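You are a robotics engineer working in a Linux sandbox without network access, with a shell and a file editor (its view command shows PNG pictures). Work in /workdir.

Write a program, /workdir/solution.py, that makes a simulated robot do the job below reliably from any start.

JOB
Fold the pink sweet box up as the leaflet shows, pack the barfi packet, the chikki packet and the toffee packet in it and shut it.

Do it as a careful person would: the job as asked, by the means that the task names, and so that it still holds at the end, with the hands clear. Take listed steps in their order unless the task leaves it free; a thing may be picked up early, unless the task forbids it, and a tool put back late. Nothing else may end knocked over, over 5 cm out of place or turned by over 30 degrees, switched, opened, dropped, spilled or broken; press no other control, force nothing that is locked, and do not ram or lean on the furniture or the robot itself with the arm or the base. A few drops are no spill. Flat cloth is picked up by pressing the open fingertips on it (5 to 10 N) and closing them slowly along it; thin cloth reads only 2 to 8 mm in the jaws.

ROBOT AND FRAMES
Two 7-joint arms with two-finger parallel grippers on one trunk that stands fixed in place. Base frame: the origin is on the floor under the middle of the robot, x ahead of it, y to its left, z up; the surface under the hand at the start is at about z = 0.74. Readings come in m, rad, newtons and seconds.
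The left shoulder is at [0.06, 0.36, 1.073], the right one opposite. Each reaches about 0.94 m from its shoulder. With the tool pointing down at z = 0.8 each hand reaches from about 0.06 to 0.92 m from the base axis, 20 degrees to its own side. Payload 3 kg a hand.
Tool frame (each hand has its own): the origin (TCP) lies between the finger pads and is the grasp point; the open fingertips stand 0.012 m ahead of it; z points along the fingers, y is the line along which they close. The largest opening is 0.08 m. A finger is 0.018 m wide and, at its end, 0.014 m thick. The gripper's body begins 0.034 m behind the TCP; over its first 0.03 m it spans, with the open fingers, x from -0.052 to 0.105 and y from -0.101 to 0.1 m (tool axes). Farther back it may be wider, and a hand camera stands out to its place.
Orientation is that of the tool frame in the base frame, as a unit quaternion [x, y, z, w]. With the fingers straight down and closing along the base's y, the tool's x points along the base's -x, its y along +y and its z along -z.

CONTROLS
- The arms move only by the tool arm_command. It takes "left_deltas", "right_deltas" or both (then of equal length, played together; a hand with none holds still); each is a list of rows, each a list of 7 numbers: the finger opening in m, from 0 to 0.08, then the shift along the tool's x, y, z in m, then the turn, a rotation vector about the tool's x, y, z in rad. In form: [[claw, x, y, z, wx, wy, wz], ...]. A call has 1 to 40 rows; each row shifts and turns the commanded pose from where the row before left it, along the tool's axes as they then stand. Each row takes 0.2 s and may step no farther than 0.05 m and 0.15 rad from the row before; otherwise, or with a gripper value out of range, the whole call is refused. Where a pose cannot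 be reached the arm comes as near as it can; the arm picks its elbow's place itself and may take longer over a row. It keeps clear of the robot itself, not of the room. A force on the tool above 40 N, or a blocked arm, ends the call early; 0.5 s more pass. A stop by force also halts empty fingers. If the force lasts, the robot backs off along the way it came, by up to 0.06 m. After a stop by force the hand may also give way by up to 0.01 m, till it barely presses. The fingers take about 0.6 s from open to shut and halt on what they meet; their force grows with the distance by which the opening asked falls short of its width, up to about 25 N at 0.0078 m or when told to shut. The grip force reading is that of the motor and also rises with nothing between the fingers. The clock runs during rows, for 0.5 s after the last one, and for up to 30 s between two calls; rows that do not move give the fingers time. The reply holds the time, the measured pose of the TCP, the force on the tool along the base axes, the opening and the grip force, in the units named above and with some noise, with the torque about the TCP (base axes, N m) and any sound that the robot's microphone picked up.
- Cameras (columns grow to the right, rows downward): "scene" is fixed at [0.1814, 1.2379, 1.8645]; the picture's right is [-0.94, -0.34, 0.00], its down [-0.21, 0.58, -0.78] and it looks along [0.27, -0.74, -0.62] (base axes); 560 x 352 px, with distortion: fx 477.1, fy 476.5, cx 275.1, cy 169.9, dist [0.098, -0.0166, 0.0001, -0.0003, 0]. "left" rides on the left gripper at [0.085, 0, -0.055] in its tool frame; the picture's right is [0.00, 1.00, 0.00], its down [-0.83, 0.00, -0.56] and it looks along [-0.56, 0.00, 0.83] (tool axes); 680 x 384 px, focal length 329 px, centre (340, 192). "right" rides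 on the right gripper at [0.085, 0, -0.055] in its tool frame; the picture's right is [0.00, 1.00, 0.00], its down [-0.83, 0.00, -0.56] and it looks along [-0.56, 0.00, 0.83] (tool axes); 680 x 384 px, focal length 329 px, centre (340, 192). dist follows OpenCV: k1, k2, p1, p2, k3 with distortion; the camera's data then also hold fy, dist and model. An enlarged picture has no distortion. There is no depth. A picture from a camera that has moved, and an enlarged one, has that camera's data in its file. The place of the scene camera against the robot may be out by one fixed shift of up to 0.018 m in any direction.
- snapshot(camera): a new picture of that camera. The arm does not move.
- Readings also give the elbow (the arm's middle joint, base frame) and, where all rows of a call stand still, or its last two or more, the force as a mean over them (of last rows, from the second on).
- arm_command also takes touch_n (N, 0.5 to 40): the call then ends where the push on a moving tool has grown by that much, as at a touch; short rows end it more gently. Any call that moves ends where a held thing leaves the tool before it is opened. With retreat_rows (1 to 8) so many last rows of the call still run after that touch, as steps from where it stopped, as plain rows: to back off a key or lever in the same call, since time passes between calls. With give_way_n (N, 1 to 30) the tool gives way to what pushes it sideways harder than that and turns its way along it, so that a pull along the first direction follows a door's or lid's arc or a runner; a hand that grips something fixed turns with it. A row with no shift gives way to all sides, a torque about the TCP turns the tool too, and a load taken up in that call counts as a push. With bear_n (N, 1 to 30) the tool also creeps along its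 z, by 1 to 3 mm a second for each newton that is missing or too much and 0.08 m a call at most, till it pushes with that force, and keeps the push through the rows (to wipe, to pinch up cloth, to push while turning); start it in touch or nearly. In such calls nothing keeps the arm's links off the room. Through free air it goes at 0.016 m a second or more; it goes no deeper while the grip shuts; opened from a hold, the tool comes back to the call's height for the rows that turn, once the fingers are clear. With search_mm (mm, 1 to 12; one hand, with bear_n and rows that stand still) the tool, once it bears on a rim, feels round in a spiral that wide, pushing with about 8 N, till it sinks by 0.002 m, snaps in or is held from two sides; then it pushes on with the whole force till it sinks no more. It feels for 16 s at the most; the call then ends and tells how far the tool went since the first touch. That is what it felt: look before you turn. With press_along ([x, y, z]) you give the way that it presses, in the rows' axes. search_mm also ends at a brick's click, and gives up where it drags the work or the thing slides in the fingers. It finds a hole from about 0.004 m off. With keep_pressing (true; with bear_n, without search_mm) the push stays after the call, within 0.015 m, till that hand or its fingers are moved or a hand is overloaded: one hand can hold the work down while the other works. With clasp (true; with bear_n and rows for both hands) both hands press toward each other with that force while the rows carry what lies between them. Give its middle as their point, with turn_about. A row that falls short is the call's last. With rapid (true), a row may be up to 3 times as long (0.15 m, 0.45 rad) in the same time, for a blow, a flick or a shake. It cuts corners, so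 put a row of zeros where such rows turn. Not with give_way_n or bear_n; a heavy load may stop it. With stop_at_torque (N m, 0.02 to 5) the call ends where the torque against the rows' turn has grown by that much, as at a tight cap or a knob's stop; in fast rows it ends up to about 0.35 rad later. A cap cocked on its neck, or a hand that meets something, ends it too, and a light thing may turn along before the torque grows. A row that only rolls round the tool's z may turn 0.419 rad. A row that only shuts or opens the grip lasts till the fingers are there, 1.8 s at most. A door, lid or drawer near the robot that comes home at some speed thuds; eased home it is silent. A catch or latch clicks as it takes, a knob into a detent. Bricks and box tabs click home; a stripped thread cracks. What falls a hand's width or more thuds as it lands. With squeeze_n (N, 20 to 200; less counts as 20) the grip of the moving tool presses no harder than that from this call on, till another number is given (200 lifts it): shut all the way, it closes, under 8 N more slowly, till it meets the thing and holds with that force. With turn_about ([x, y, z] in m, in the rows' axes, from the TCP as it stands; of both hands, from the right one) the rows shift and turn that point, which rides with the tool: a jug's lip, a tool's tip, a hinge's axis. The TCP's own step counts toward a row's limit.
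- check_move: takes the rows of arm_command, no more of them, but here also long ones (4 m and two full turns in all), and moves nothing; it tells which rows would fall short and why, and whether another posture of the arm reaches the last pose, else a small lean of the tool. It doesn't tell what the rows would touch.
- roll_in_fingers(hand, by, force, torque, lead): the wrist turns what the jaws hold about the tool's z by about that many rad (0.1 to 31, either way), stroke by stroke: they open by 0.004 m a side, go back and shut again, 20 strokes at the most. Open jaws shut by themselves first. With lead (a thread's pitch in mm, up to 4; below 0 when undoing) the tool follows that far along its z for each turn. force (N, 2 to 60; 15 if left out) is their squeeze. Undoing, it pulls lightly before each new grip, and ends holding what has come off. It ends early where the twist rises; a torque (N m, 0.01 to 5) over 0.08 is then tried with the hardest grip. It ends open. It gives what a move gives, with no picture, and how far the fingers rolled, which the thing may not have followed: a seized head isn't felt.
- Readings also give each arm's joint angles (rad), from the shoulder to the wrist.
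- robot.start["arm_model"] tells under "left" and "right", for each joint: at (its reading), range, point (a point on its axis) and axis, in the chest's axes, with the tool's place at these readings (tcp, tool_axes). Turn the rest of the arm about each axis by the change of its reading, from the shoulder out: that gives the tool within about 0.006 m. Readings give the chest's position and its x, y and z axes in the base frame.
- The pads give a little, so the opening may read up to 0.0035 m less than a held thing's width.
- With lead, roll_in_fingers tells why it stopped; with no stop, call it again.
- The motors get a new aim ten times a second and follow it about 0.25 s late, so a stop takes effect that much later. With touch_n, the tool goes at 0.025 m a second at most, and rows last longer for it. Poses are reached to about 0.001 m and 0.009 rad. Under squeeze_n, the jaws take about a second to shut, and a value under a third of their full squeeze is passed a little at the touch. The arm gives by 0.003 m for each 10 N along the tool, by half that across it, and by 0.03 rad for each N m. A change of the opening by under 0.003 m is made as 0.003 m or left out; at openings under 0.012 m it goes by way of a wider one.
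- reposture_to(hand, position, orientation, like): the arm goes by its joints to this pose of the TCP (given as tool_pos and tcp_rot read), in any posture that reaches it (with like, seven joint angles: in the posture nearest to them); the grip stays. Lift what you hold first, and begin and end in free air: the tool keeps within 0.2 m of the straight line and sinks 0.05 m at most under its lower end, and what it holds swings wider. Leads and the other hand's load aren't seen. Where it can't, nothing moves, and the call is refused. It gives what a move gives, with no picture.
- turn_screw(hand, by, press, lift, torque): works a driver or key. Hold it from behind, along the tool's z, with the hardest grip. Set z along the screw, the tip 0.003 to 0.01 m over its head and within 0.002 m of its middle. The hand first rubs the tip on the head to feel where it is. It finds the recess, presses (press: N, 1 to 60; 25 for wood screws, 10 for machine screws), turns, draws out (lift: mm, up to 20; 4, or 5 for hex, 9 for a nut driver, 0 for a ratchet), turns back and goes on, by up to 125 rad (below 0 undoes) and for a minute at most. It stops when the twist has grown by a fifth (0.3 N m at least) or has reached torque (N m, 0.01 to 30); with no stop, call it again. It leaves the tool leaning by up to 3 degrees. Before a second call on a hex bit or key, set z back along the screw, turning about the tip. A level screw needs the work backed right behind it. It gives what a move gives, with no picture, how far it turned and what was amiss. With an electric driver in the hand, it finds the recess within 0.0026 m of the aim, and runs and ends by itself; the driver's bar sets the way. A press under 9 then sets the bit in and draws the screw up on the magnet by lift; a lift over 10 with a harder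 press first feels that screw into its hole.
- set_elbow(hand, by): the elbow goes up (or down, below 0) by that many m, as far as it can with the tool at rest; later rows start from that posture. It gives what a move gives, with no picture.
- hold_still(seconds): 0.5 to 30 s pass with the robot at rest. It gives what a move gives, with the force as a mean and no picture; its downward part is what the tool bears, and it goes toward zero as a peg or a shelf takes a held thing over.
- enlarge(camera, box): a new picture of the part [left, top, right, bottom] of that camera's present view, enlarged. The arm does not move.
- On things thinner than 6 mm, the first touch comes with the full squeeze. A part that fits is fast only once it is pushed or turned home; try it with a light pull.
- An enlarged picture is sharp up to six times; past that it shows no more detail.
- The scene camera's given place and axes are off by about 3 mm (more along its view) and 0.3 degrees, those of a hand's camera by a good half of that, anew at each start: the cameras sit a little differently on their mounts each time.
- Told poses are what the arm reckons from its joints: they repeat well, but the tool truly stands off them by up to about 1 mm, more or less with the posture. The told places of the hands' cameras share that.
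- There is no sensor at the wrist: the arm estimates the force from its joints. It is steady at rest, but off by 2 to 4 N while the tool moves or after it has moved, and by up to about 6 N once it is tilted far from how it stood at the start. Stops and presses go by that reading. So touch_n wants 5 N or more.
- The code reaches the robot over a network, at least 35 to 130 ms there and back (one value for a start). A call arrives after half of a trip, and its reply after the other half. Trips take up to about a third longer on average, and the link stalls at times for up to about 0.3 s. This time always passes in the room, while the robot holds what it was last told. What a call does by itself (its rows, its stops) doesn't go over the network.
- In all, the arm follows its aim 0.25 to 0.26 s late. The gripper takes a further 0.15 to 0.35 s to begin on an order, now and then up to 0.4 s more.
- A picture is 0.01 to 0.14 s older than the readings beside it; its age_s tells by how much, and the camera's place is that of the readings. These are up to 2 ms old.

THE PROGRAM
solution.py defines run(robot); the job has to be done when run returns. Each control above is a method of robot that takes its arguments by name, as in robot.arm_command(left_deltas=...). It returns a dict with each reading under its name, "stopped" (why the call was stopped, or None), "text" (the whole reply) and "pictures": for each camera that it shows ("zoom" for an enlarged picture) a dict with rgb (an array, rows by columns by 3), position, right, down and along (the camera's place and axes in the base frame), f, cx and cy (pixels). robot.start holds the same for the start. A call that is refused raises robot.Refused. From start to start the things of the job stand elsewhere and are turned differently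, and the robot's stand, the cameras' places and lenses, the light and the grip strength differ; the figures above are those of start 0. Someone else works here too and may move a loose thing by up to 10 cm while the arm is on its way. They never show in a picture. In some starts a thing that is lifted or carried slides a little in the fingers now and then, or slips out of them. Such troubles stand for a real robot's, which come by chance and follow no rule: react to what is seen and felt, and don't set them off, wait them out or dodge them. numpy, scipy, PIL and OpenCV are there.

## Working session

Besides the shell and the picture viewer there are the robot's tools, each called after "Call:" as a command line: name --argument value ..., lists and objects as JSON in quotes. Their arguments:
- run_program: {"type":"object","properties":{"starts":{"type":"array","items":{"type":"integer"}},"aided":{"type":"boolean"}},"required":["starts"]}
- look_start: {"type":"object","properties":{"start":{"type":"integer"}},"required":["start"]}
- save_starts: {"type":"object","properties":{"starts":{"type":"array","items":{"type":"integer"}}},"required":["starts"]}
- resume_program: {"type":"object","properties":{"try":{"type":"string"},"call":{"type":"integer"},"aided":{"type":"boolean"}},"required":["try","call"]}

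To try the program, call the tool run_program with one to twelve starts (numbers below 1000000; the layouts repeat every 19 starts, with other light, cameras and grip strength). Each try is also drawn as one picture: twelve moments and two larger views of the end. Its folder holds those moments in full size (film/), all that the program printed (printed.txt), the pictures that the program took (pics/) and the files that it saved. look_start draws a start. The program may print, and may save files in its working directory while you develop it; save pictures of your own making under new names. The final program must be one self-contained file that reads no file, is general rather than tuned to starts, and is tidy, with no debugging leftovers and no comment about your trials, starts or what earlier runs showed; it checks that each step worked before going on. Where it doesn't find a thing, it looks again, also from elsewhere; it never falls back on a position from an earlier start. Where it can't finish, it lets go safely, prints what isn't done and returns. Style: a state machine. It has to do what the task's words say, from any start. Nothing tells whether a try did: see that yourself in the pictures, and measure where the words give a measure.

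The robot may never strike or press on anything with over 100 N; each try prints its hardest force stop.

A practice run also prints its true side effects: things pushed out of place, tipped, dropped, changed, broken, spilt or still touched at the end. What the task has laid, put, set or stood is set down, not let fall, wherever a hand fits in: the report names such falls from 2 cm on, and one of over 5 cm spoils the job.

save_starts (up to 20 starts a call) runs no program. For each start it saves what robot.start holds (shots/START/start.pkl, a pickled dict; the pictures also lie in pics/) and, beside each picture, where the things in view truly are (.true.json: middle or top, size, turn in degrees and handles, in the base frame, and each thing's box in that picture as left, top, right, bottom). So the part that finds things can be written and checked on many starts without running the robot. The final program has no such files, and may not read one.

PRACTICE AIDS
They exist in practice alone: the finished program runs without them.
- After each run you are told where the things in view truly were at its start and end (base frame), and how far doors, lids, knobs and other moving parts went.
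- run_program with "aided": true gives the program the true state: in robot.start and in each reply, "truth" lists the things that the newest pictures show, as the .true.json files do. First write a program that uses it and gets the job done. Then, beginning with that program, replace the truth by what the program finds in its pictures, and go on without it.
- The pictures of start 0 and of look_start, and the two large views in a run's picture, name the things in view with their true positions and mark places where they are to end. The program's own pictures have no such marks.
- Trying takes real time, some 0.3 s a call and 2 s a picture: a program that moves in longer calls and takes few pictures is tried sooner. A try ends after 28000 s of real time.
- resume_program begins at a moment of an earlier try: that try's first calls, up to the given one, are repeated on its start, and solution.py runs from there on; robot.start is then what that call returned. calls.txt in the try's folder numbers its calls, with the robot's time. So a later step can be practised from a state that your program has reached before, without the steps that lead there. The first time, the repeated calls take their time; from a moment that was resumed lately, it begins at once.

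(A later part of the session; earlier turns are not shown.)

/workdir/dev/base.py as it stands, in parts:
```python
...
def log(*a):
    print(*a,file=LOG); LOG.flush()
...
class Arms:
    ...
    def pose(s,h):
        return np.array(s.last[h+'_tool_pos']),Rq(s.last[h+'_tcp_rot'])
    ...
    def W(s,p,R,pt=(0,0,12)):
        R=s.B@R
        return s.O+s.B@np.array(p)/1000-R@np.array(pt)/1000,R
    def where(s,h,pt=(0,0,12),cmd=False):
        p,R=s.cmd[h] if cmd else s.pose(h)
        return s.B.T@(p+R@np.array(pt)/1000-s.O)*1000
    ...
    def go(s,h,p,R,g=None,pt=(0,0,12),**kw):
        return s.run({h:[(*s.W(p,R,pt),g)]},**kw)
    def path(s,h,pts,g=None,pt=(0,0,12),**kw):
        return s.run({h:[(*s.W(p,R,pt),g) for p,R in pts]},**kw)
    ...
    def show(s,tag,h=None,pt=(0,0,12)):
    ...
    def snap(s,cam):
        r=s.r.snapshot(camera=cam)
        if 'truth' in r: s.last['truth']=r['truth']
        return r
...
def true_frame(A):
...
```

View /workdir/start0/pics/000_scene.png

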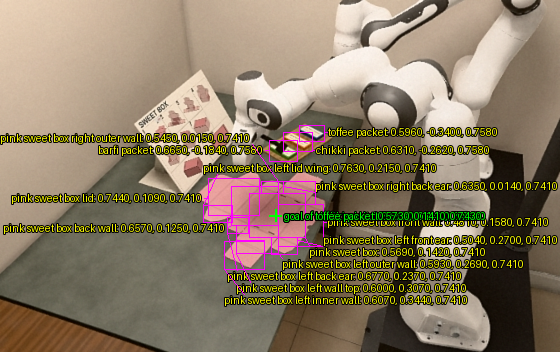

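```bash
cd /workdir; ls pics runs/002_start0 runs/002_start0/pics runs/015_start0 runs/014_start0; cat runs/014_start0/log.txt | head -60; cat dev/geo.py | head -60
```

```text
pics:
blank.png
leaf.png
m.png
rect.png
scenes0.png
scenes1.png

runs/002_start0:
calls.txt
film
film.png
pics
printed.txt
solution.py

runs/002_start0/pics:
000_left.json
000_left.png
000_right.json
000_right.png
000_scene.json
000_scene.png
002_left.json
002_left.png
003_zoom.json
003_zoom.png
005_left.json
005_left.png
008_left.json
008_left.png
009_zoom.json
009_zoom.png
010_zoom.json
010_zoom.png

runs/014_start0:
calls.txt
film
film.png
log.txt
printed.txt
solution.py

runs/015_start0:
calls.txt
film
film.png
log.txt
printed.txt
solution.py
frame 0.5736 0.1423 -11.36 13
under t=27.0 l [-122.2   50.4    8.3] F[1.  0.4 0.1] g0.0 e[0 0 0] F=17.5 box[-1  0  2] -11 0
push0 t=31.3 l [-45.5  50.2  58.7] F[-2.6 -0.8 -0.1] g0.0 e[0 0 0] F=99.3 box[0 0 2] -11 0
off t=34.1 l [-134.6   49.7   84.9] F[1.2 1.8 0.2] g0.0 e[0 0 0] F=47.9 box[0 0 2] -11 0
push5 t=39.6 l [-44.8  49.8  60. ] F[-2.5  1.9  0.3] g0.0 e[0 0 0] F=99.9 box[0 0 1] -11 0
off t=48.2 l [-134.3   50.3   84.6] F[ 0.6 -0.3 -0.9] g0.0 e[0 0 0] F=56.7 box[0 0 2] -11 0
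push10 t=53.7 l [-44.6  49.6  60. ] F[-2.1  0.5  0.1] g0.0 e[0 0 0] F=100.3 box[0 0 1] -11 0
off t=67.2 l [-134.4   50.2   85.4] F[0.9 0.9 0.1] g0.0 e[0 0 0] F=58.2 box[0 0 2] -11 0
push30 t=72.7 l [-45.3  49.9  60.4] F[-1.3  1.5  2.8] g0.0 e[0 0 0] F=99.6 box[0 0 1] -11 0
off t=106.1 l [-135.    49.6   85.1] F[ 2.2  0.  -0.4] g0.0 e[0 0 0] F=58.2 box[0 0 2] -11 0
push60 t=111.6 l [-44.7  49.3  59.9] F[-2.6  0.6  1.3] g0.0 e[0 0 0] F=100.1 box[0 0 1] -11 0
off t=175.7 l [-135.2   49.4   84.6] F[0.4 1.8 0.9] g0.0 e[0 0 0] F=58.2 box[0 0 2] -11 0
push120 t=181.2 l [-44.7  50.   59.8] F[-2.1  1.5  0.9] g0.0 e[0 0 0] F=100.1 box[0 0 1] -11 0
off t=306.2 l [-135.3   49.8   84.9] F[ 1.   0.8 -0.8] g0.0 e[0 0 0] F=58.2 box[0 0 2] -11 0
free t=337.8 F=58.2 box[0 0 2] -11 0
free t=368.4 F=58.2 box[0 1 2] -11 0
free t=399.0 F=58.2 box[0 1 2] -11 0
free t=429.5 F=58.2 box[0 1 2] -11 0
import cv2,numpy as np,glob,json
f=sorted(glob.glob('runs/003_start0/pics/*zoom.png'))[4:]+['runs/002_start0/pics/002_left.png']
c=np.array([0.569,0.142]);a=np.radians(-10.6)
U=np.array([np.cos(a),np.sin(a),0]);V=np.array([-np.sin(a),np.cos(a),0])
s=0.0004
us=np.arange(0.31,-0.14,-s);vs=np.arange(0.26,-0.26,-s)
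P=np.array([*c,0.743])+us[:,None,None]*U+vs[None,:,None]*V
out=np.zeros(P.shape[:2]+(3,),np.uint8)
for x in f[::-1]:
    j=json.load(open(x[:-3]+'json'));im=cv2.imread(x)
    d=P-np.array(j['position'])
    z=d@j['along'];px=j['f']*(d@j['right'])/z+j['cx']-.5;py=j['f']*(d@j['down'])/z+j['cy']-.5
    w=cv2.remap(im,px.astype('f4'),py.astype('f4'),cv2.INTER_LINEAR)
    m=(px>0)&(px<679)&(py>0)&(py<383)
    out[m]=w[m]
m=((out[...,2].astype(int)-out[...,1])>25).astype(np.uint8)
cs,h=cv2.findContours(m,cv2.RETR_CCOMP,cv2.CHAIN_APPROX_NONE)
for k in cs:
    if cv2.contourArea(k)>300:
        p=cv2.approxPolyDP(k,2.0,True)[:,0]
        print([(round(us[y]*1000,1),round(vs[x]*1000,1)) for x,y in p.tolist()].__repr__().replace('np.float64','').replace('((','(').replace('), (',', ').replace('))',')'))
cv2.imwrite('pics/rect.png',out)
```

View /workdir/pics/leaf.png

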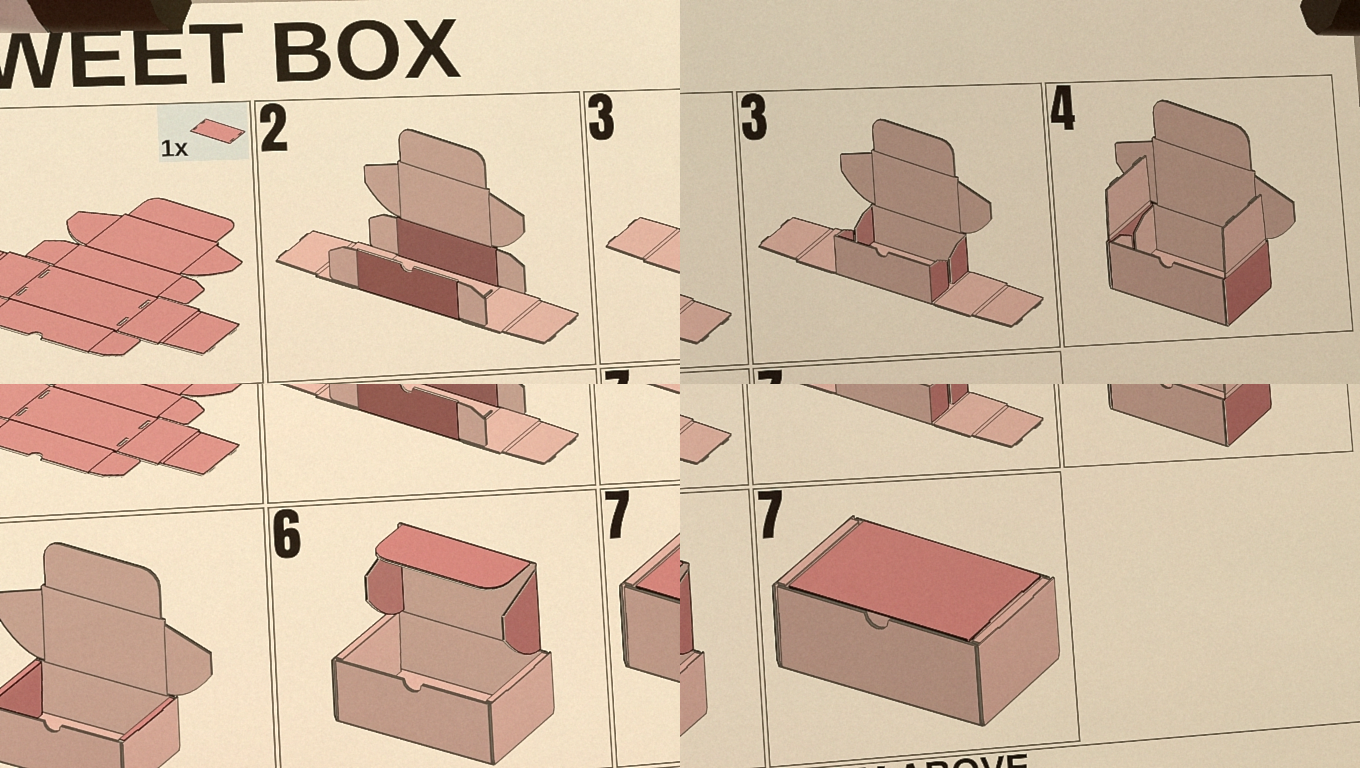

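View /workdir/pics/blank.png

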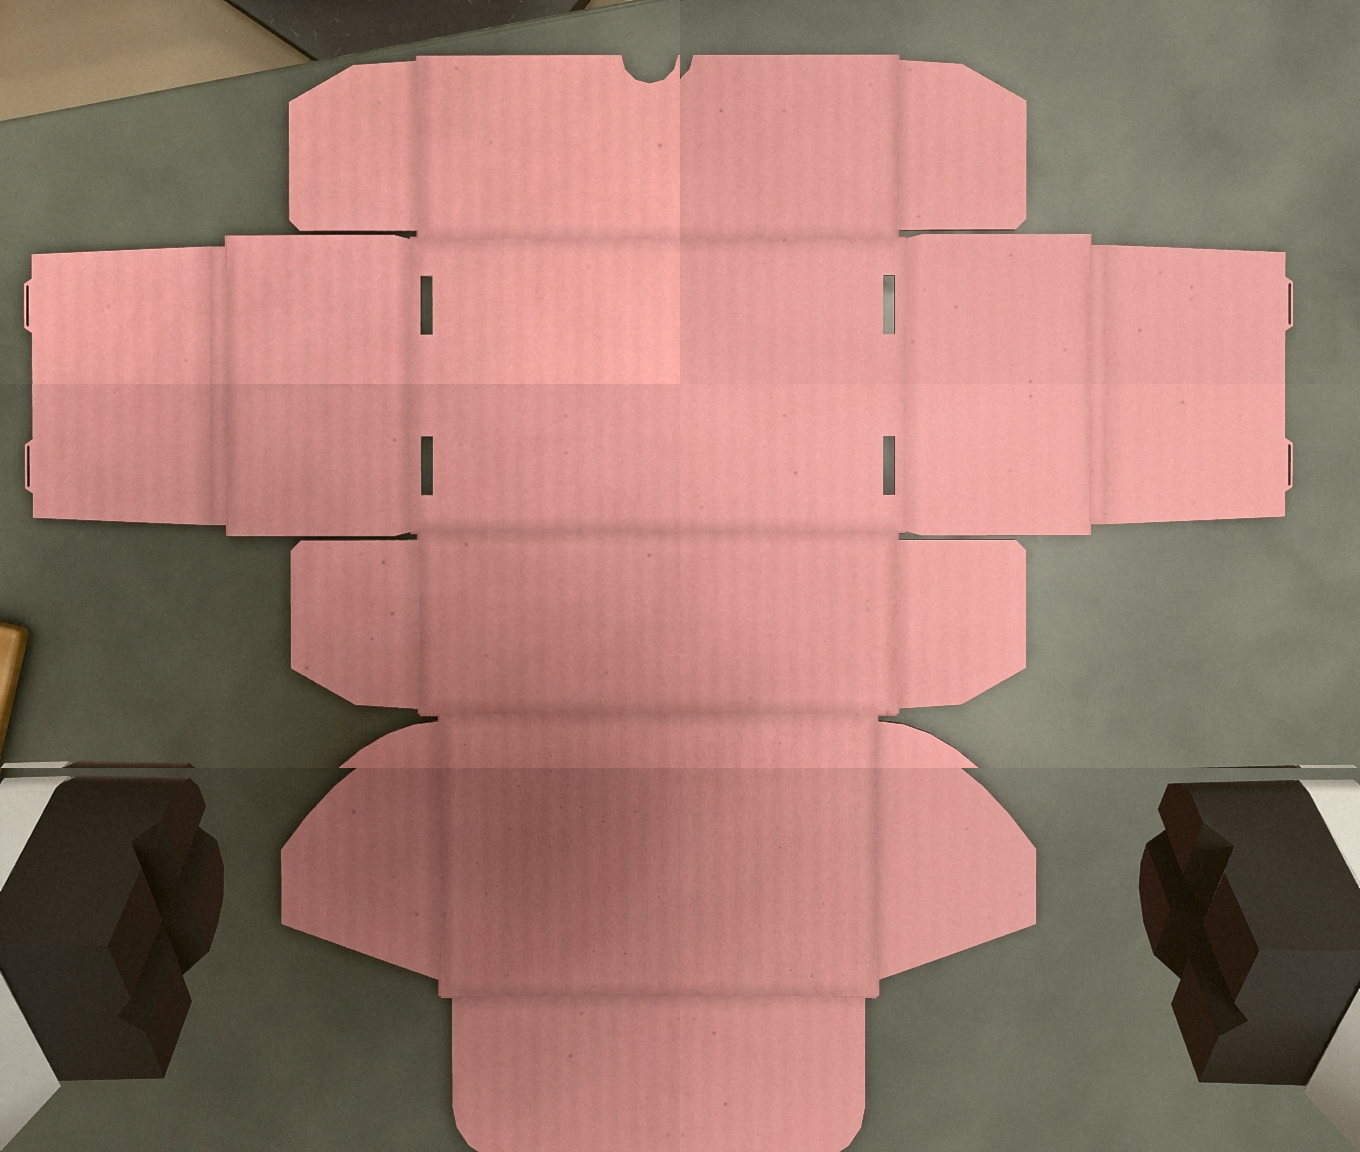

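View /workdir/runs/014_start0/film.png

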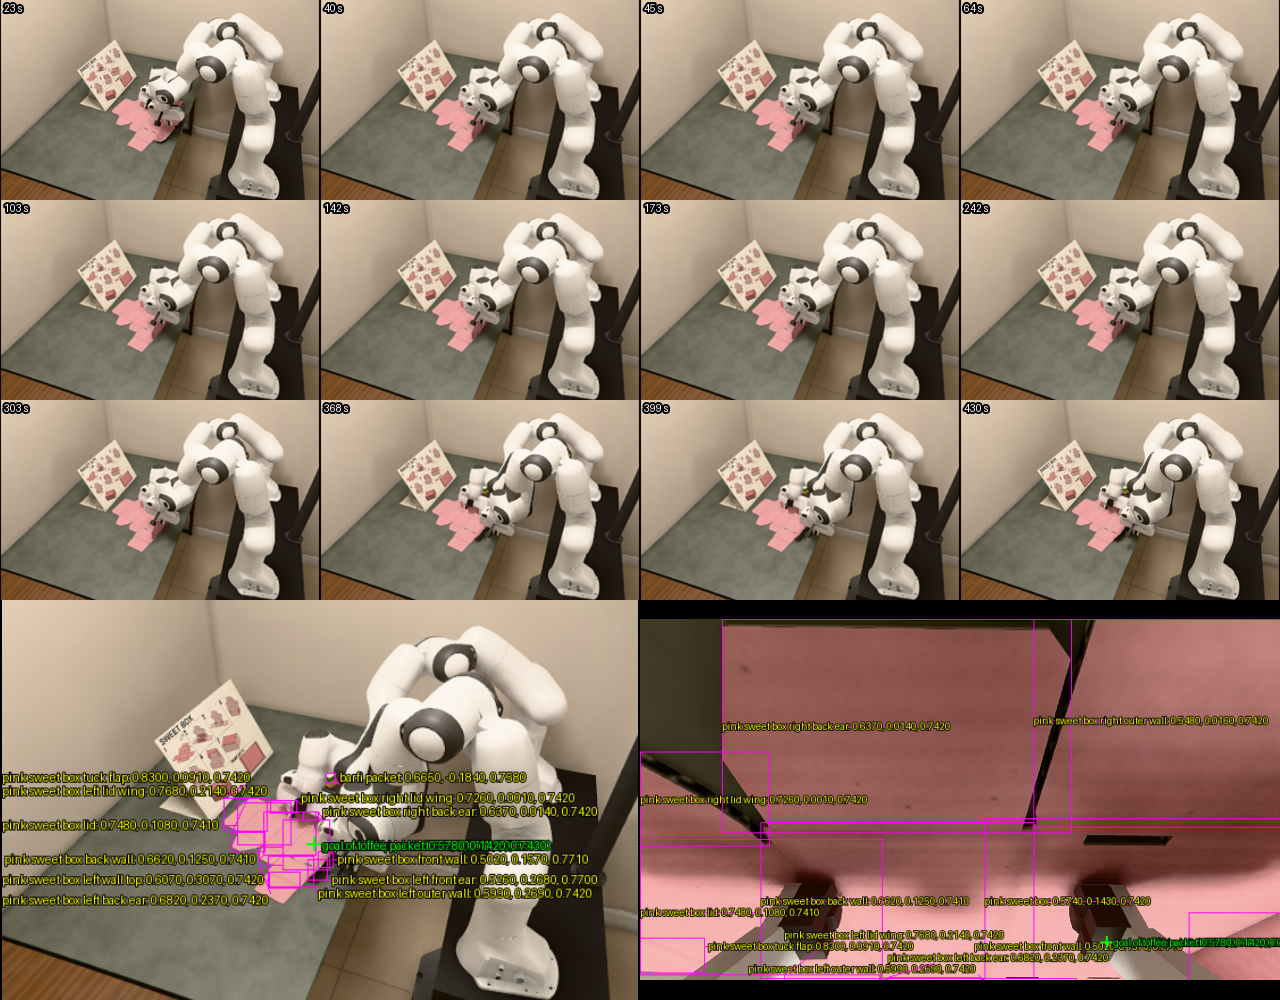

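```bash
cd /workdir; python -c "
import pickle,numpy as np
s=pickle.load(open('shots/0/start.pkl','rb'))
print(s.keys())
import json
print(json.dumps(s['arm_model'])[:2500])
"; cat runs/013_start0/log.txt | cut -c1-170 | head -40; cat runs/012_start0/solution.py | sed -n '/^def run(robot)/,$p'
```

```text
dict_keys(['stopped', 'text', 't', 'left_tool_pos', 'left_tcp_rot', 'left_force', 'left_ft_torque', 'left_gripper_width', 'left_grip_force', 'left_joint angles', 'left_elbow', 'right_tool_pos', 'right_tcp_rot', 'right_force', 'right_ft_torque', 'right_gripper_width', 'right_grip_force', 'right_joint angles', 'right_elbow', 'chest position', 'chest axes', 'pictures', 'arm_model'])
{"left": {"at": [0.24016, 0.27733, 0.07889, 1.94953, -0.02723, 0.9156, 0.33318], "range": [[-2.86234, 2.86234], [-1.72788, 1.72788], [-2.86234, 2.86234], [0.10472, 3.03687], [-2.86234, 2.86234], [-0.57596, 3.12414], [-3.64774, 2.07694]], "point": [[0.06, 0.36, 0.0], [0.06, 0.36, 0.0], [0.144, 0.3394, 0.3039], [0.2193, 0.3143, 0.2814], [0.5554, 0.2006, 0.1128], [0.5554, 0.2006, 0.1128], [0.6385, 0.1718, 0.0058]], "axis": [[0.0, 0.0, -1.0], [0.2378, 0.9713, 0.0], [-0.266, 0.0651, -0.9618], [0.3107, 0.9503, -0.0216], [-0.7495, 0.2589, 0.6093], [0.3265, 0.9452, 0.0], [-0.0001, 0.0001, 1.0]], "slides": [false, false, false, false, false, false, false], "tcp": [0.6386, 0.1718, -0.0942], "tool_axes": [[-1.0, -0.0006, -0.0001], [-0.0006, 1.0, -0.0001], [0.0001, -0.0001, -1.0]]}, "right": {"at": [0.13579, -0.36163, 0.1131, 2.4932, 0.04695, 1.00915, 0.21607], "range": [[-2.86234, 2.86234], [-1.72788, 1.72788], [-2.86234, 2.86234], [0.10472, 3.03687], [-2.86234, 2.86234], [-0.57596, 3.12414], [-3.64774, 2.07694]], "point": [[0.06, -0.36, 0.0], [0.06, -0.36, 0.0], [-0.0508, -0.3751, 0.2956], [0.0239, -0.3555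, 0.3246], [0.3833, -0.2725, 0.1895], [0.3833, -0.2725, 0.1895], [0.4692, -0.2537, 0.0825]], "axis": [[0.0, 0.0, 1.0], [-0.1354, 0.9908, 0.0], [-0.3506, -0.0479, 0.9353], [-0.2391, 0.9702, -0.0399], [0.8263, 0.1817, -0.5332], [-0.2148, 0.9767, -0.0002], [-0.0007, -0.0003, -1.0]], "slides": [false, false, false, false, false, false, false], "tcp": [0.4691, -0.2537, -0.0175], "tool_axes": [[-1.0, -0.0004, 0.0007], [-0.0004, 1.0, -0.0003], [-0.0007, -0.0003, -1.0]]}}
frame 0.5734 0.1422 -11.32 10
under t=26.8 l [-121.8   50.2    7.8] F[ 1.3 -0.7  0.4] g0.0 e[0 0 0] F=17.5 box[0 0 2] -11 0
push t=30.8 l [-56.8  50.1  59.7] F[-3.1  0.5 -1.2] g0.0 e[0 0 0] B=0.6 F=87.7 box[1 0 2] -11 1
off t=33.4 l [-135.6   50.2   85.1] F[1.2 1.8 0.5] g0.0 e[0 0 0] F=42.2 box[1 0 2] -11 0
wait t=36.9 F=42.2 box[1 0 2] -11 0
push t=41.4 l [-55.9  49.6  60.3] F[-2.8  2.7  0.2] g0.0 e[0 0 0] F=89.0 box[1 0 2] -11 0
off t=44.0 l [-135.1   49.5   84.8] F[-0.4 -0.6  0.5] g0.0 e[0 0 0] F=44.6 box[1 0 2] -11 0
wait t=47.6 F=44.6 box[1 0 2] -11 0
push t=52.1 l [-56.1  50.1  60.1] F[-1.7  2.2  0.5] g0.0 e[0 0 0] F=89.0 box[1 0 2] -11 0
dwell t=77.7 l [-56.   50.   60.2] F[-1.2  2.3  0.1] g0.0 e[0 0 0] F=89.0 box[1 0 2] -11 0
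off t=80.2 l [-134.7   49.8   84.8] F[1.6 2.1 0.8] g0.0 e[0 0 0] F=51.3 box[1 0 2] -11 0
wait t=83.8 F=51.3 box[1 0 2] -11 0
push t=88.7 l [-44.9  49.7  59.2] F[-2.7  1.   1.7] g0.0 e[0 0 0] F=99.6 box[1 0 1] -11 0
hold t=91.4 r [130.5 -64.6   4.9] F[-4.3 -3.3 20.1] g79.8 e[0 0 0] F=67.2 box[35 -2  2] -14 0
push120 t=94.2 l [-24.2  49.7  54.4] F[-2.3  2.   6.2] g0.0 e[0 0 0] F=85.1 box[35 -2  1] -14 0
off t=98.7 l [-134.4   49.8   84.2] F[0.2 1.4 0.1] g0.0 e[0 0 0] F=53.3 box[36 -2  2] -14 0
wait t=102.3 F=53.3 box[36 -2  2] -14 0
push t=107.2 l [-45.2  49.   63.2] F[-6.7  2.9 13.8] g0.0 e[0 0 0] F=63.0 box[36 -2  1] -14 0
push140 t=112.0 l [-7.4 48.8 40.3] F[-2.  -0.   6.9] g0.0 e[0 0 0] F=105.1 box[36 -2  1] -14 0
off t=117.3 l [-133.9   49.8   84.5] F[0.7 1.1 0.5] g0.0 e[0 0 0] F=56.5 box[36 -2  2] -14 0
wait t=120.9 F=56.5 box[36 -2  2] -14 0
push t=125.8 l [-44.   50.   59.4] F[-0.6  0.7  2. ] g0.0 e[0 0 0] F=67.8 box[36 -2  2] -14 0
push160 t=132.6 l [ 4.1 49.6 23.5] F[-1.   1.1  9.1] g0.0 e[0 0 0] F=134.1 box[36 -2  1] -14 0
off t=138.5 l [-133.8   49.6   84.3] F[-0.1  1.3  1.9] g0.0 e[0 0 0] F=68.6 ro=0.6 box[36 -2  2] -14 0
wait t=142.1 F=68.6 ro=0.6 box[36 -2  2] -14 0
push t=147.0 l [-43.7  48.9  58.5] F[1.5 0.  0.8] g0.0 e[0 0 0] F=68.6 ro=0.6 box[36 -2  2] -14 0
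push178 t=155.6 l [10.3 48.9 15.7] F[-6.4  1.4 31.5] g0.0 e[ 0 -1  0] F=147.9 lfe=-28.2 rfe=-28.2 box[36 -2  1] -14 0
off t=162.1 l [-133.9   50.    84.1] F[ 1.9  0.9 -1.2] g0.0 e[0 0 0] F=80.8 lfe=-13.8 rfe=-13.8 ro=0.5 box[36 -2  2] -14 0
wait t=165.7 F=80.8 lfe=-13.8 rfe=-13.8 ro=0.5 box[36 -2  2] -14 0
def run(robot):
    A=Arms(robot); true_frame(A)
    RH=ori(-90,(0,-15)); v=40
    A.run({'right':[(*A.W((75,-55,100),RH),0.08)],'left':[(*A.W((-145,v,60),ori(90)),0.0)]})
    A.go('right',(75,-55,12),RH); A.show('pre','right')
    A.go('right',(75,-55,-6),RH,step=0.003); A.show('press','right')
    R,pad,g=ori(90,(8,0)),(0,13.5,12),0
    A.go('left',(-135,v,30),R,g,pt=pad)
    A.go('left',(-131,v,8),R,g,pt=pad)
    z=0.7
    A.go('left',(-131,v,z),R,pt=pad,step=0.003); A.show('dn','left',pad)
    A.go('left',(-121,v,z),R,pt=pad,step=0.003); A.show('in','left',pad)
    def arc(a,r,phi): return (-54-r*np.cos(D(a)),v,z+r*np.sin(D(a))),ori(90,(phi,0))
    for a in (5,10,15,20,25,30,35,40,45,50,55,60):
        A.path('left',[arc(a,67-a/12,8+a/5)],pt=pad,step=0.004);A.show('lift','left',pad)
        if a>5 and A.angles()['F']<2: break
    A.path('left',[arc(a,85,8)],pt=pad,step=0.004);A.show('rel','left',pad)
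    A.last=robot.hold_still(seconds=5); A.show('wait')
    true_frame(A)
    A.path('left',[arc(30,90,0),((-135,v,8),ori(90))],pt=pad)
    A.path('left',[((-122,v,8),ori(90))],pt=pad,step=0.004);A.show('under','left',pad)
    for top in (70,90,105):
        A.path('left',[arc(a,58,0) for a in range(20,top+1,5)],pt=pad,step=0.008);A.show(f'push{top}','left',pad)
        A.path('left',[arc(a,58,0) for a in range(top,19,-5)],pt=pad,step=0.008);A.show('back','left',pad)
        A.last=robot.hold_still(seconds=5); A.show('wait')
    A.last=robot.hold_still(seconds=30); A.show('wait')
    A.snap('left')
```

```bash
cd /workdir; cat dev/lay.py; cat runs/012_start0/log.txt | cut -c1-170 | head -30; python -c "import matplotlib; print(matplotlib.__version__)"; python -c "import numba" ; which gcc g++ cc
```

```text
import cv2,numpy as np,pickle
def project(c,P):
    d=P-c['position'];z=d@c['along'];x=(d@c['right'])/z;y=(d@c['down'])/z
    if 'dist' in c:
        k1,k2,p1,p2,k3=c['dist'];r2=x*x+y*y;f=1+k1*r2+k2*r2*r2+k3*r2**3
        f=np.where(r2>1.2,50,f)
        x,y=x*f+2*p1*x*y+p2*(r2+2*x*x),y*f+p1*(r2+2*y*y)+2*p2*x*y
    return c['f']*x+c['cx']-.5,c.get('fy',c['f'])*y+c['cy']-.5,z
s=0.0035
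xs=np.arange(1.1,0.25,-s);ys=np.arange(0.6,-0.6,-s)
P=np.stack([*np.meshgrid(xs,ys,indexing='ij'),np.full((len(xs),len(ys)),0.742)],-1)
T=[]
for i in range(19):
    st=pickle.load(open(f'shots/{i}/start.pkl','rb'));c=st['pictures']['scene']
    u,v,z=project(c,P)
    w=cv2.remap(c['rgb'][...,::-1].copy(),u.astype('f4'),v.astype('f4'),cv2.INTER_LINEAR)
    for x in (0.4,0.6,0.8,1.0): cv2.line(w,(0,int((1.1-x)/s)),(999,int((1.1-x)/s)),(255,255,0),1)
    for y in (-0.2,0,0.2): cv2.line(w,(int((0.6-y)/s),0),(int((0.6-y)/s),999),(255,255,0),1)
    cv2.putText(w,str(i),(3,20),0,0.7,(0,255,255),2);T.append(w)
T.append(T[0]*0)
cv2.imwrite('pics/m.png',np.vstack([np.hstack(T[r*4:r*4+4]) for r in range(5)]))
frame 0.5691 0.1418 -10.68 12
pre t=4.7 r [ 74.5 -54.7  12.4] F[1.1 1.  1.1] g80.0 e[0 0 0]  box[0 0 1] -11 0
press t=6.4 r [ 74.8 -55.    4.8] F[-3.9 -4.7 21.4] g80.0 e[0 0 0]  box[0 0 2] -11 0
dn t=9.5 l [-131.5   39.5    1.1] F[0.3 0.8 0.6] g0.0 e[0 0 0]  box[0 0 2] -11 0
in t=10.8 l [-123.5   39.6    1.4] F[-3.6  1.5  1.4] g0.0 e[0 0 0]  box[1 0 2] -11 0
lift t=11.8 l [-122.4   40.5    5.3] F[-3.7  2.6 -0.4] g0.0 e[0 0 0] F=3.4 box[2 1 2] -11 0
lift t=12.8 l [-121.9   40.7   11.4] F[-4.9  3.  -0.2] g0.0 e[0 0 0] F=8.1 box[2 1 2] -11 0
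lift t=13.7 l [-121.    40.7   16.1] F[-6.4  4.1 -2.3] g0.0 e[0 0 0] B=0.6 F=10.6 box[2 1 2] -11 1
lift t=14.7 l [-118.8   41.4   22.1] F[-6.4  2.1 -1.8] g0.0 e[0 0 0] B=1.3 F=13.5 box[3 1 3] -11 1
lift t=15.8 l [-117.2   41.3   27.1] F[-7.1  6.1 -0.8] g0.0 e[0 1 0] B=1.5 F=17.0 box[3 1 3] -11 2
lift t=16.8 l [-113.4   41.4   31.6] F[-7.7  4.6  1.1] g0.0 e[0 1 0] F=24.5 box[4 1 2] -11 0
lift t=17.7 l [-110.4   41.3   36.5] F[-10.1   5.3   1. ] g0.0 e[0 1 0] F=29.8 box[4 1 2] -11 0
lift t=18.7 l [-107.3   41.3   41.1] F[-11.1   6.3   3.8] g0.0 e[0 1 0] F=34.3 box[4 1 1] -11 0
lift t=19.7 l [-103.3   41.5   45.2] F[-11.3   4.6   5.6] g0.0 e[0 1 0] F=38.8 box[4 1 1] -11 0
lift t=20.6 l [-98.2  41.1  50.4] F[-11.5   4.8   7.3] g0.0 e[0 0 0] F=44.4 box[4 1 1] -11 0
lift t=21.6 l [-89.8  39.8  51.5] F[ 0.4 -0.2  0.7] g0.0 e[0 0 0] F=17.5 box[4 1 2] -11 0
lift t=22.6 l [-85.2  39.4  54.9] F[-0.5  0.8  0.4] g0.0 e[0 0 0] F=17.5 box[4 1 2] -11 0
rel t=24.3 l [-97.1  40.1  74.9] F[-0.6  0.9 -0.1] g0.0 e[0 0 0] F=17.5 box[4 1 2] -11 0
wait t=29.9 F=17.5 box[4 1 2] -11 0
frame 0.5734 0.1422 -11.32 10
under t=32.4 l [-122.6   39.6    8.5] F[0.1 0.7 0.3] g0.0 e[0 0 0] F=17.5 box[0 0 2] -11 0
push70 t=35.6 l [-75.5  40.1  55.5] F[-3.1  1.8  1.9] g0.0 e[0 0 0] F=71.3 box[2 0 1] -12 0
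back t=38.3 l [-112.1   40.1   22.2] F[-10.7   3.9   7.4] g0.0 e[0 0 0] F=29.2 box[2 0 1] -12 0
wait t=43.9 F=29.2 box[2 0 1] -12 0
push90 t=47.5 l [-55.3  39.8  59.1] F[-2.1  1.   1.1] g0.0 e[0 0 0] F=88.4 box[2 0 1] -12 0
back t=51.0 l [-112.4   40.    22.4] F[-8.7  1.7  7.6] g0.0 e[0 0 0] F=32.4 box[2 0 1] -12 0
wait t=56.6 F=32.4 box[2 0 1] -12 0
push105 t=60.7 l [-39.5  39.   57.6] F[-3.4 -0.6  2.8] g0.0 e[0 0 0] F=103.4 box[2 0 1] -12 0
back t=64.9 l [-108.9   39.7   21.2] F[-0.2  0.3  0.7] g0.0 e[0 0 0] F=51.1 box[2 0 2] -12 0
wait t=70.5 F=51.1 box[2 0 2] -12 0Traceback (most recent call last):
  File "<string>", line 1, in <module>
    import matplotlib; print(matplotlib.__version__)
    ^^^^^^^^^^^^^^^^^
ModuleNotFoundError: No module named 'matplotlib'
Traceback (most recent call last):
  File "<string>", line 1, in <module>
    import numba
ModuleNotFoundError: No module named 'numba'
which: no gcc in (/usr/local/sbin:/usr/local/bin:/usr/sbin:/usr/bin:/sbin:/bin)
which: no g++ in (/usr/local/sbin:/usr/local/bin:/usr/sbin:/usr/bin:/sbin:/bin)
which: no cc in (/usr/local/sbin:/usr/local/bin:/usr/sbin:/usr/bin:/sbin:/bin)
```

```bash
cd /workdir; cat > dev/sim.py <<'EOF'
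"""offline clearance / IK checker; all in mm in the box frame"""
import numpy as np, cv2, pickle
from scipy.spatial.transform import Rotation as Rot
D=np.radians
def Rv(v): return Rot.from_rotvec(v).as_matrix()
def Rz(a): return Rv([0,0,a])
DOWN=np.diag([-1.,1.,-1.])
def ori(cam,lean=(0,0)): return Rv([-D(lean[1]),D(lean[0]),0])@Rz(D(cam)+np.pi)@DOWN
def rect(u0,u1,v0,v1): return [(u0,v0),(u1,v0),(u1,v1),(u0,v1)]
PAN={'base':(None,None,None,rect(-54,54,-93.3,93.3)),
 'F':('base',(-54,0),(0,1),rect(-124.4,-54,-90,90)),
 'B':('base',(54,0),(0,-1),rect(54,125,-90,90)),
 'L':('B',(125,0),(0,-1),rect(125,229.7,-82.5,82.5)),
 'T':('L',(229.7,0),(0,-1),[(229.7,-77),(274,-77),(288,-71),(294,-57),(294,57),(288,71),(274,77),(229.7,77)])}
for n,s in (('l',1),('r',-1)):
    m=lambda P:[(u,v*s) for u,v in P]
    ear=[(57,90),(122.3,90),(120.8,115),(106.2,139.5),(61,139.5),(57,135.5)]
    PAN[n+'fe']=('F',(0,90*s),(s,0),m([(-u,v) for u,v in ear]))
    PAN[n+'be']=('B',(0,90*s),(s,0),m(ear))
    PAN[n+'o']=('base',(0,93.3*s),(s,0),m(rect(-55.5,55.5,93.3,164.2)))
    PAN[n+'t']=(n+'o',(0,164.2*s),(s,0),m(rect(-55.5,55.5,164.2,171.1)))
    PAN[n+'i']=(n+'t',(0,171.1*s),(s,0),m([(-51,171.1),(51,171.1),(48,239.3),(39,242.5),(-39,242.5),(-48,239.3)]))
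    PAN[n+'w']=('L',(0,82.2*s),(s,0),m([(127,82.2),(131,97),(136,107),(147,122),(158,133),(172,143.3),(200,143.3),(223,82.2)]))
def frames(ang):
    T={}
    for k,(par,p,a,_) in PAN.items():
        if par is None: T[k]=(np.eye(3),np.array([0,0,1.4])); continue
        R=Rv(np.array([*a,0.])*D(ang.get(k,0))); p=np.array([*p,0.]); R0,t0=T[par]
        T[k]=(R0@R,R0@(p-R@p)+t0)
    return T
def at(ang,k,u,v,w=0):
    R,t=frames(ang)[k]; return R@np.array([u,v,w],float)+t
SAMP={}
for k,(_,_,_,P) in PAN.items():
    P=np.array(P,float); pts=[]
    for a,b in zip(P,np.roll(P,-1,0)): pts+=list(np.linspace(a,b,int(np.linalg.norm(b-a)/3)+2))
    for u in np.arange(P[:,0].min(),P[:,0].max(),4):
        for v in np.arange(P[:,1].min(),P[:,1].max(),4):
            if cv2.pointPolygonTest(P.astype('f4'),(float(u),float(v)),False)>0: pts.append((u,v))
    SAMP[k]=np.c_[np.array(pts),np.zeros(len(pts))]
def parts(g):
    h=g/2; P={}
    for n,s in (('+',1),('-',-1)):
        y=lambda a,b:sorted((s*(h+a),s*(h+b)))
        P['tip'+n]=[(-9,9),y(0,13.5),(-5.4,12.6)]
        P['shank'+n]=[(-10,10),y(2,18),(-16,-5.4)]; P['shank2'+n]=[(-10.5,10.5),y(2,26),(-34,-16)]
    P.update(body=[(-23,23),(-102,102),(-50,-34)],body2=[(-32,32),(-102,102),(-98,-50)],box=[(-52,-30),(-20,20),(-80,-40)],
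             cam=[(70,105),(-22,22),(-75,-40)],brk=[(30,70),(-15,15),(-90,-60)])
    return {k:np.array(v,float) for k,v in P.items()}
def tcp(p,R,pt=(0,0,12)): return np.array(p,float)-R@np.array(pt,float)
def sdbox(Q,b):
    q=np.abs(Q-b.mean(1))-(b[:,1]-b[:,0])/2
    return np.linalg.norm(np.maximum(q,0),axis=1)+np.minimum(q.max(1),0)
def corners(b): return np.array([[x,y,z] for x in b[0] for y in b[1] for z in b[2]])
def clear(ang,p,R,g,pt=(0,0,12),lim=6):
    """list of (distance, hand part, panel) under lim"""
    o=tcp(p,R,pt); T=frames(ang); out=[]; H=parts(g)
    for k,S in SAMP.items():
        Q=(S@T[k][0].T+T[k][1]-o)@R
        for n,b in H.items():
            d=sdbox(Q,b).min()-1.4
            if d<lim: out.append((round(d,1),n,k))
        q=np.c_[np.hypot(Q[:,0],Q[:,1])-48,np.abs(Q[:,2]+180)-82]
        d=(np.linalg.norm(np.maximum(q,0),axis=1)+np.minimum(q.max(1),0)).min()-1.4
        if d<lim: out.append((round(d,1),'wrist',k))
    for n,b in H.items():
        d=(corners(b)@R.T+o)[:,2].min()
        if d<lim and not n.startswith('tip'): out.append((round(d,1),n,'table'))
    return sorted(out)
def txt(c): return ' '.join(f'{n}/{k}:{d}' for d,n,k in c[:7])
_st=pickle.load(open('/workdir/shots/0/start.pkl','rb')); AM=_st['arm_model']; CH=np.array(_st['chest position'])
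def fk(h,q):
    m=AM[h]; R=np.eye(3); t=np.zeros(3); P=[];Ax=[]
    for i in range(7):
        a=np.array(m['axis'][i]);a/=np.linalg.norm(a);p=np.array(m['point'][i])
        P.append(R@p+t+CH);Ax.append(R@a); Ri=Rv(a*(q[i]-m['at'][i])); t=R@(p-Ri@p)+t; R=R@Ri
    return R@np.array(m['tcp'])+t+CH,R@np.array(m['tool_axes']).T,np.array(P),np.array(Ax)
def ik(h,p,R,q=None,n=120):
    m=AM[h]; lo,hi=np.array(m['range']).T; q=np.array(m['at'] if q is None else q,float)
    for it in range(n):
        x,Rx,P,Ax=fk(h,q); e=np.r_[p-x,0.3*Rot.from_matrix(R@Rx.T).as_rotvec()]
        J=np.r_[np.cross(Ax,x-P).T,0.3*Ax.T]; Ji=J.T@np.linalg.inv(J@J.T+1e-4*np.eye(6))
        z=-0.25*((2*q-lo-hi)/(hi-lo))**3*(it<n-15)
        dq=Ji@e+(np.eye(7)-Ji@J)@z; q=np.clip(q+dq*min(1,0.25/(np.abs(dq).max()+1e-9)),lo,hi)
    mg=np.minimum(q-lo,hi-q)
    return q,np.linalg.norm(e)*1000,mg
class Cell:
    def __init__(s,x=0.53,y=0.05,yaw=0): s.O=np.array([x,y,0.74]); s.B=Rz(D(yaw))
    def arm(s,h,p,R,pt=(0,0,12),q=None):
        return ik(h,s.O+s.B@tcp(p,R,pt)/1000,s.B@R,q)
    def cloud(s,h,q,g):
        """spheres (x,y,z,r) in box mm"""
        x,R,P,Ax=fk(h,q); loc=lambda a:(np.array(a)-s.O)@s.B*1000; S=[]
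        top=x-R[:,2]*0.207
        for a,b,r in ((P[1],P[2],65),(P[2],P[3],62),(P[3],P[4],62),(P[4],top,52),(top-R[:,2]*0.03,x-R[:,2]*0.13,48),(P[4]-Ax[5]*0.05,P[4]+Ax[5]*0.05,50)):
            S+=[(*c,r) for c in loc(np.linspace(a,b,8))]
        for n,b in parts(g).items():
            G=np.stack(np.meshgrid(*[np.linspace(a,c,int((c-a)/14)+2) for a,c in b]),-1).reshape(-1,3)
            S+=[(*c,1) for c in loc(G@R.T/1000+x)]
        return np.array(S)
    def pair(s,L,Rr,qs=(None,None)):
        """L, Rr: (p,R,g[,pt]); returns text on IK and the gap between the arms"""
        C=[];o=''
        for h,a,q0 in (('left',L,qs[0]),('right',Rr,qs[1])):
            if a is None: continue
            q,e,mg=s.arm(h,a[0],a[1],a[3] if len(a)>3 else (0,0,12),q0); C.append(s.cloud(h,q,a[2]))
            o+=f'{h[0]}:err{e:.0f} j{mg.argmin()+1}={np.degrees(mg.min()):.0f} low{(C[-1][:48,2]-C[-1][:48,3]).min():.0f} '
        if len(C)==2:
            d=np.linalg.norm(C[0][:,None,:3]-C[1][None,:,:3],axis=2)-C[0][:,None,3]-C[1][None,:,3]
            i,j=np.unravel_index(d.argmin(),d.shape); o+=f"gap{d.min():.0f}({'arm' if i<48 else 'hand'}/{'arm' if j<48 else 'hand'})"
        return o
def draw(ang,hands=(),views=((180,25),(90,10),(180,89)),size=420,scale=0.8,centre=(20,0,70)):
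    F=[];T=frames(ang)
    for k,(_,_,_,P) in PAN.items():
        P=np.c_[np.array(P,float),np.zeros(len(P))]; F.append((P@T[k][0].T+T[k][1],(170,160,245)))
    for a,col in zip(hands,((230,200,120),(140,220,140))):
        p,R,g=a[:3]; o=tcp(p,R,a[3] if len(a)>3 else (0,0,12)); H=parts(g); H['w']=np.array([(-42,42),(-42,42),(-260,-98)],float)
        for b in H.values():
            c=corners(b)@R.T+o
            for f in ((0,1,3,2),(4,5,7,6),(0,1,5,4),(2,3,7,6),(0,2,6,4),(1,3,7,5)): F.append((c[list(f)],col))
    out=[]
    for az,el in views:
        d=np.array([np.cos(D(az))*np.cos(D(el)),np.sin(D(az))*np.cos(D(el)),np.sin(D(el))]); r=np.cross([0,0,1],d);r/=np.linalg.norm(r);up=np.cross(d,r)
        im=np.full((size,size,3),255,np.uint8); zb=np.full((size,size),-1e9); yy,xx=np.mgrid[:size,:size]
        for P,col in F:
            P=P-centre; Q=np.c_[size/2+scale*P@r,size/2-scale*P@up]; m=np.zeros((size,size),np.uint8)
            cv2.fillPoly(m,[Q.round().astype('i4')],1); cv2.polylines(m,[Q.round().astype('i4')],True,2)
            c=np.linalg.lstsq(np.c_[Q,np.ones(len(Q))],P@d,rcond=1e-4)[0]; z=np.clip(c[0]*xx+c[1]*yy+c[2],(P@d).min(),(P@d).max())+(m==2)*1.5
            n=np.cross(P[1]-P[0],P[2]-P[1]);n/=np.linalg.norm(n); k=(m>0)&(z>zb); zb[k]=z[k]
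            im[k]=np.array(col)*(0.65+0.35*abs(n@[0.3,0.5,0.8])); im[k&(m==2)]=40
        out.append(im)
    return np.hstack(out)
EOF
cat > /tmp/t.py <<'EOF'
import sys; sys.path.insert(0,'/workdir/dev')
from sim import *
C=Cell(0.573,0.142,-11)
H=((75,-55,3),ori(-90,(0,-15)),80); W=((-44,50,60),ori(90),0,(0,-13.5,12))
print(C.pair(W,H), txt(clear({'F':100},*W)),'|',txt(clear({'F':100},*H)))
a={'F':87,'B':87,'lfe':90,'lbe':90,'rfe':90,'rbe':90,'lo':90,'lt':60,'li':60}
cv2.imwrite('/workdir/pics/m.png',np.vstack([draw({'F':100},(W,H)),draw(a,[((0,70,45),ori(180),45)])]))
EOF
python /tmp/t.py
```

```text
l:err0 j4=42 low154 r:err0 j2=46 low92 gap46(hand/hand) tip-/F:-3.6 shank-/F:5.3 | tip-/B:-2.3 tip-/L:-2.2 tip+/base:-2.1
```

View /workdir/pics/m.png

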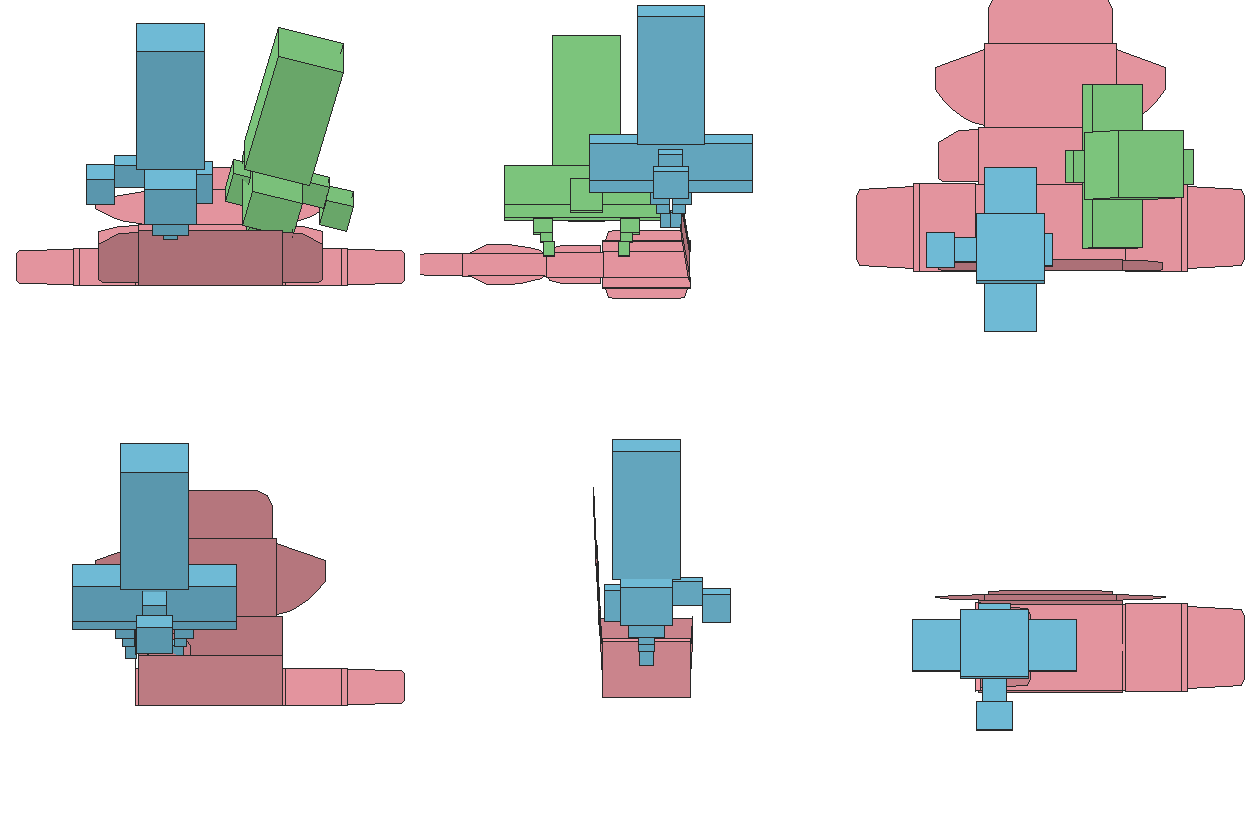

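```bash
cd /workdir; cat > dev/p1.py <<'EOF'
def run(robot):
    A=Arms(robot); true_frame(A)
    RH=ori(-90)
    A.run({'right':[(*A.W((40,-20,100),RH),0.08)],'left':[(*A.W((-60,200,200),ori(90)),0.0)]})
    A.go('right',(40,-20,8),RH); A.show('pre','right')
    A.go('right',(40,-20,-5),RH,step=0.003,touch_n=5); A.show('touch','right')
    z0=A.where('right')[2]
    x=40
    for dz in (2,4,7):
        A.go('right',(x,-20,z0-dz),RH,step=0.003); A.show(f'press{dz}','right')
        for k in (1,1,3,5,-1,-1,-3,-5):
            x-=k; A.go('right',(x,-20,z0-dz),RH,step=0.002); A.show(f' drag{x}','right')
    A.go('right',(x,-20,z0-4),RH,step=0.003)
    R2=Rz(D(10.7))@RH
    A.go('right',(x-22,-42,z0-4),R2,step=0.003,ang=0.02); A.show('moved','right')
    A.go('right',(x-22,-42,60),R2); A.snap('scene'); true_frame(A)
    RH=ori(-90,(0,-10))
    A.go('right',(60,-50,8),RH)
    A.last=robot.arm_command(right_deltas=[[0.08,0,0,0,0,0,0]]*10,bear_n=20,keep_pressing=True); log(A.last['text'][-400:]); A.show('held','right')
    v=45
    R,pad,g=ori(90,(8,0)),(0,13.5,12),0
    A.go('left',(-135,v,100),R,g,pt=pad)
    A.go('left',(-129,v,8),R,g,pt=pad)
    A.go('left',(-129,v,-4),R,pt=pad,step=0.003,touch_n=5); A.show('dn','left',pad)
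    z=A.where('left',pad)[2]+0.5
    A.go('left',(-129,v,z),R,pt=pad); A.show('dn','left',pad)
    al=list(R.T@np.array([1,0,0.]))
    A.last=robot.arm_command(left_deltas=[[0,0,0,0,0,0,0]]*6,bear_n=6,press_along=al); A.cmd['left']=A.pose('left'); log(A.last['text'][-300:]); A.show('in','left',pad); A.show('','right')
    for k in range(6):
        p=A.where('left',pad)
        A.go('left',p+[0,0,5],R,pt=pad,step=0.002,bear_n=6,press_along=al); A.show('lift','left',pad)
    A.show('','right')
    A.go('left',A.where('left',pad)+[-15,0,0],R,pt=pad,step=0.005); A.show('rel','left',pad)
    A.snap('scene'); true_frame(A)
EOF
cat dev/base.py dev/p1.py > solution.py
```

```text
(no output)
```

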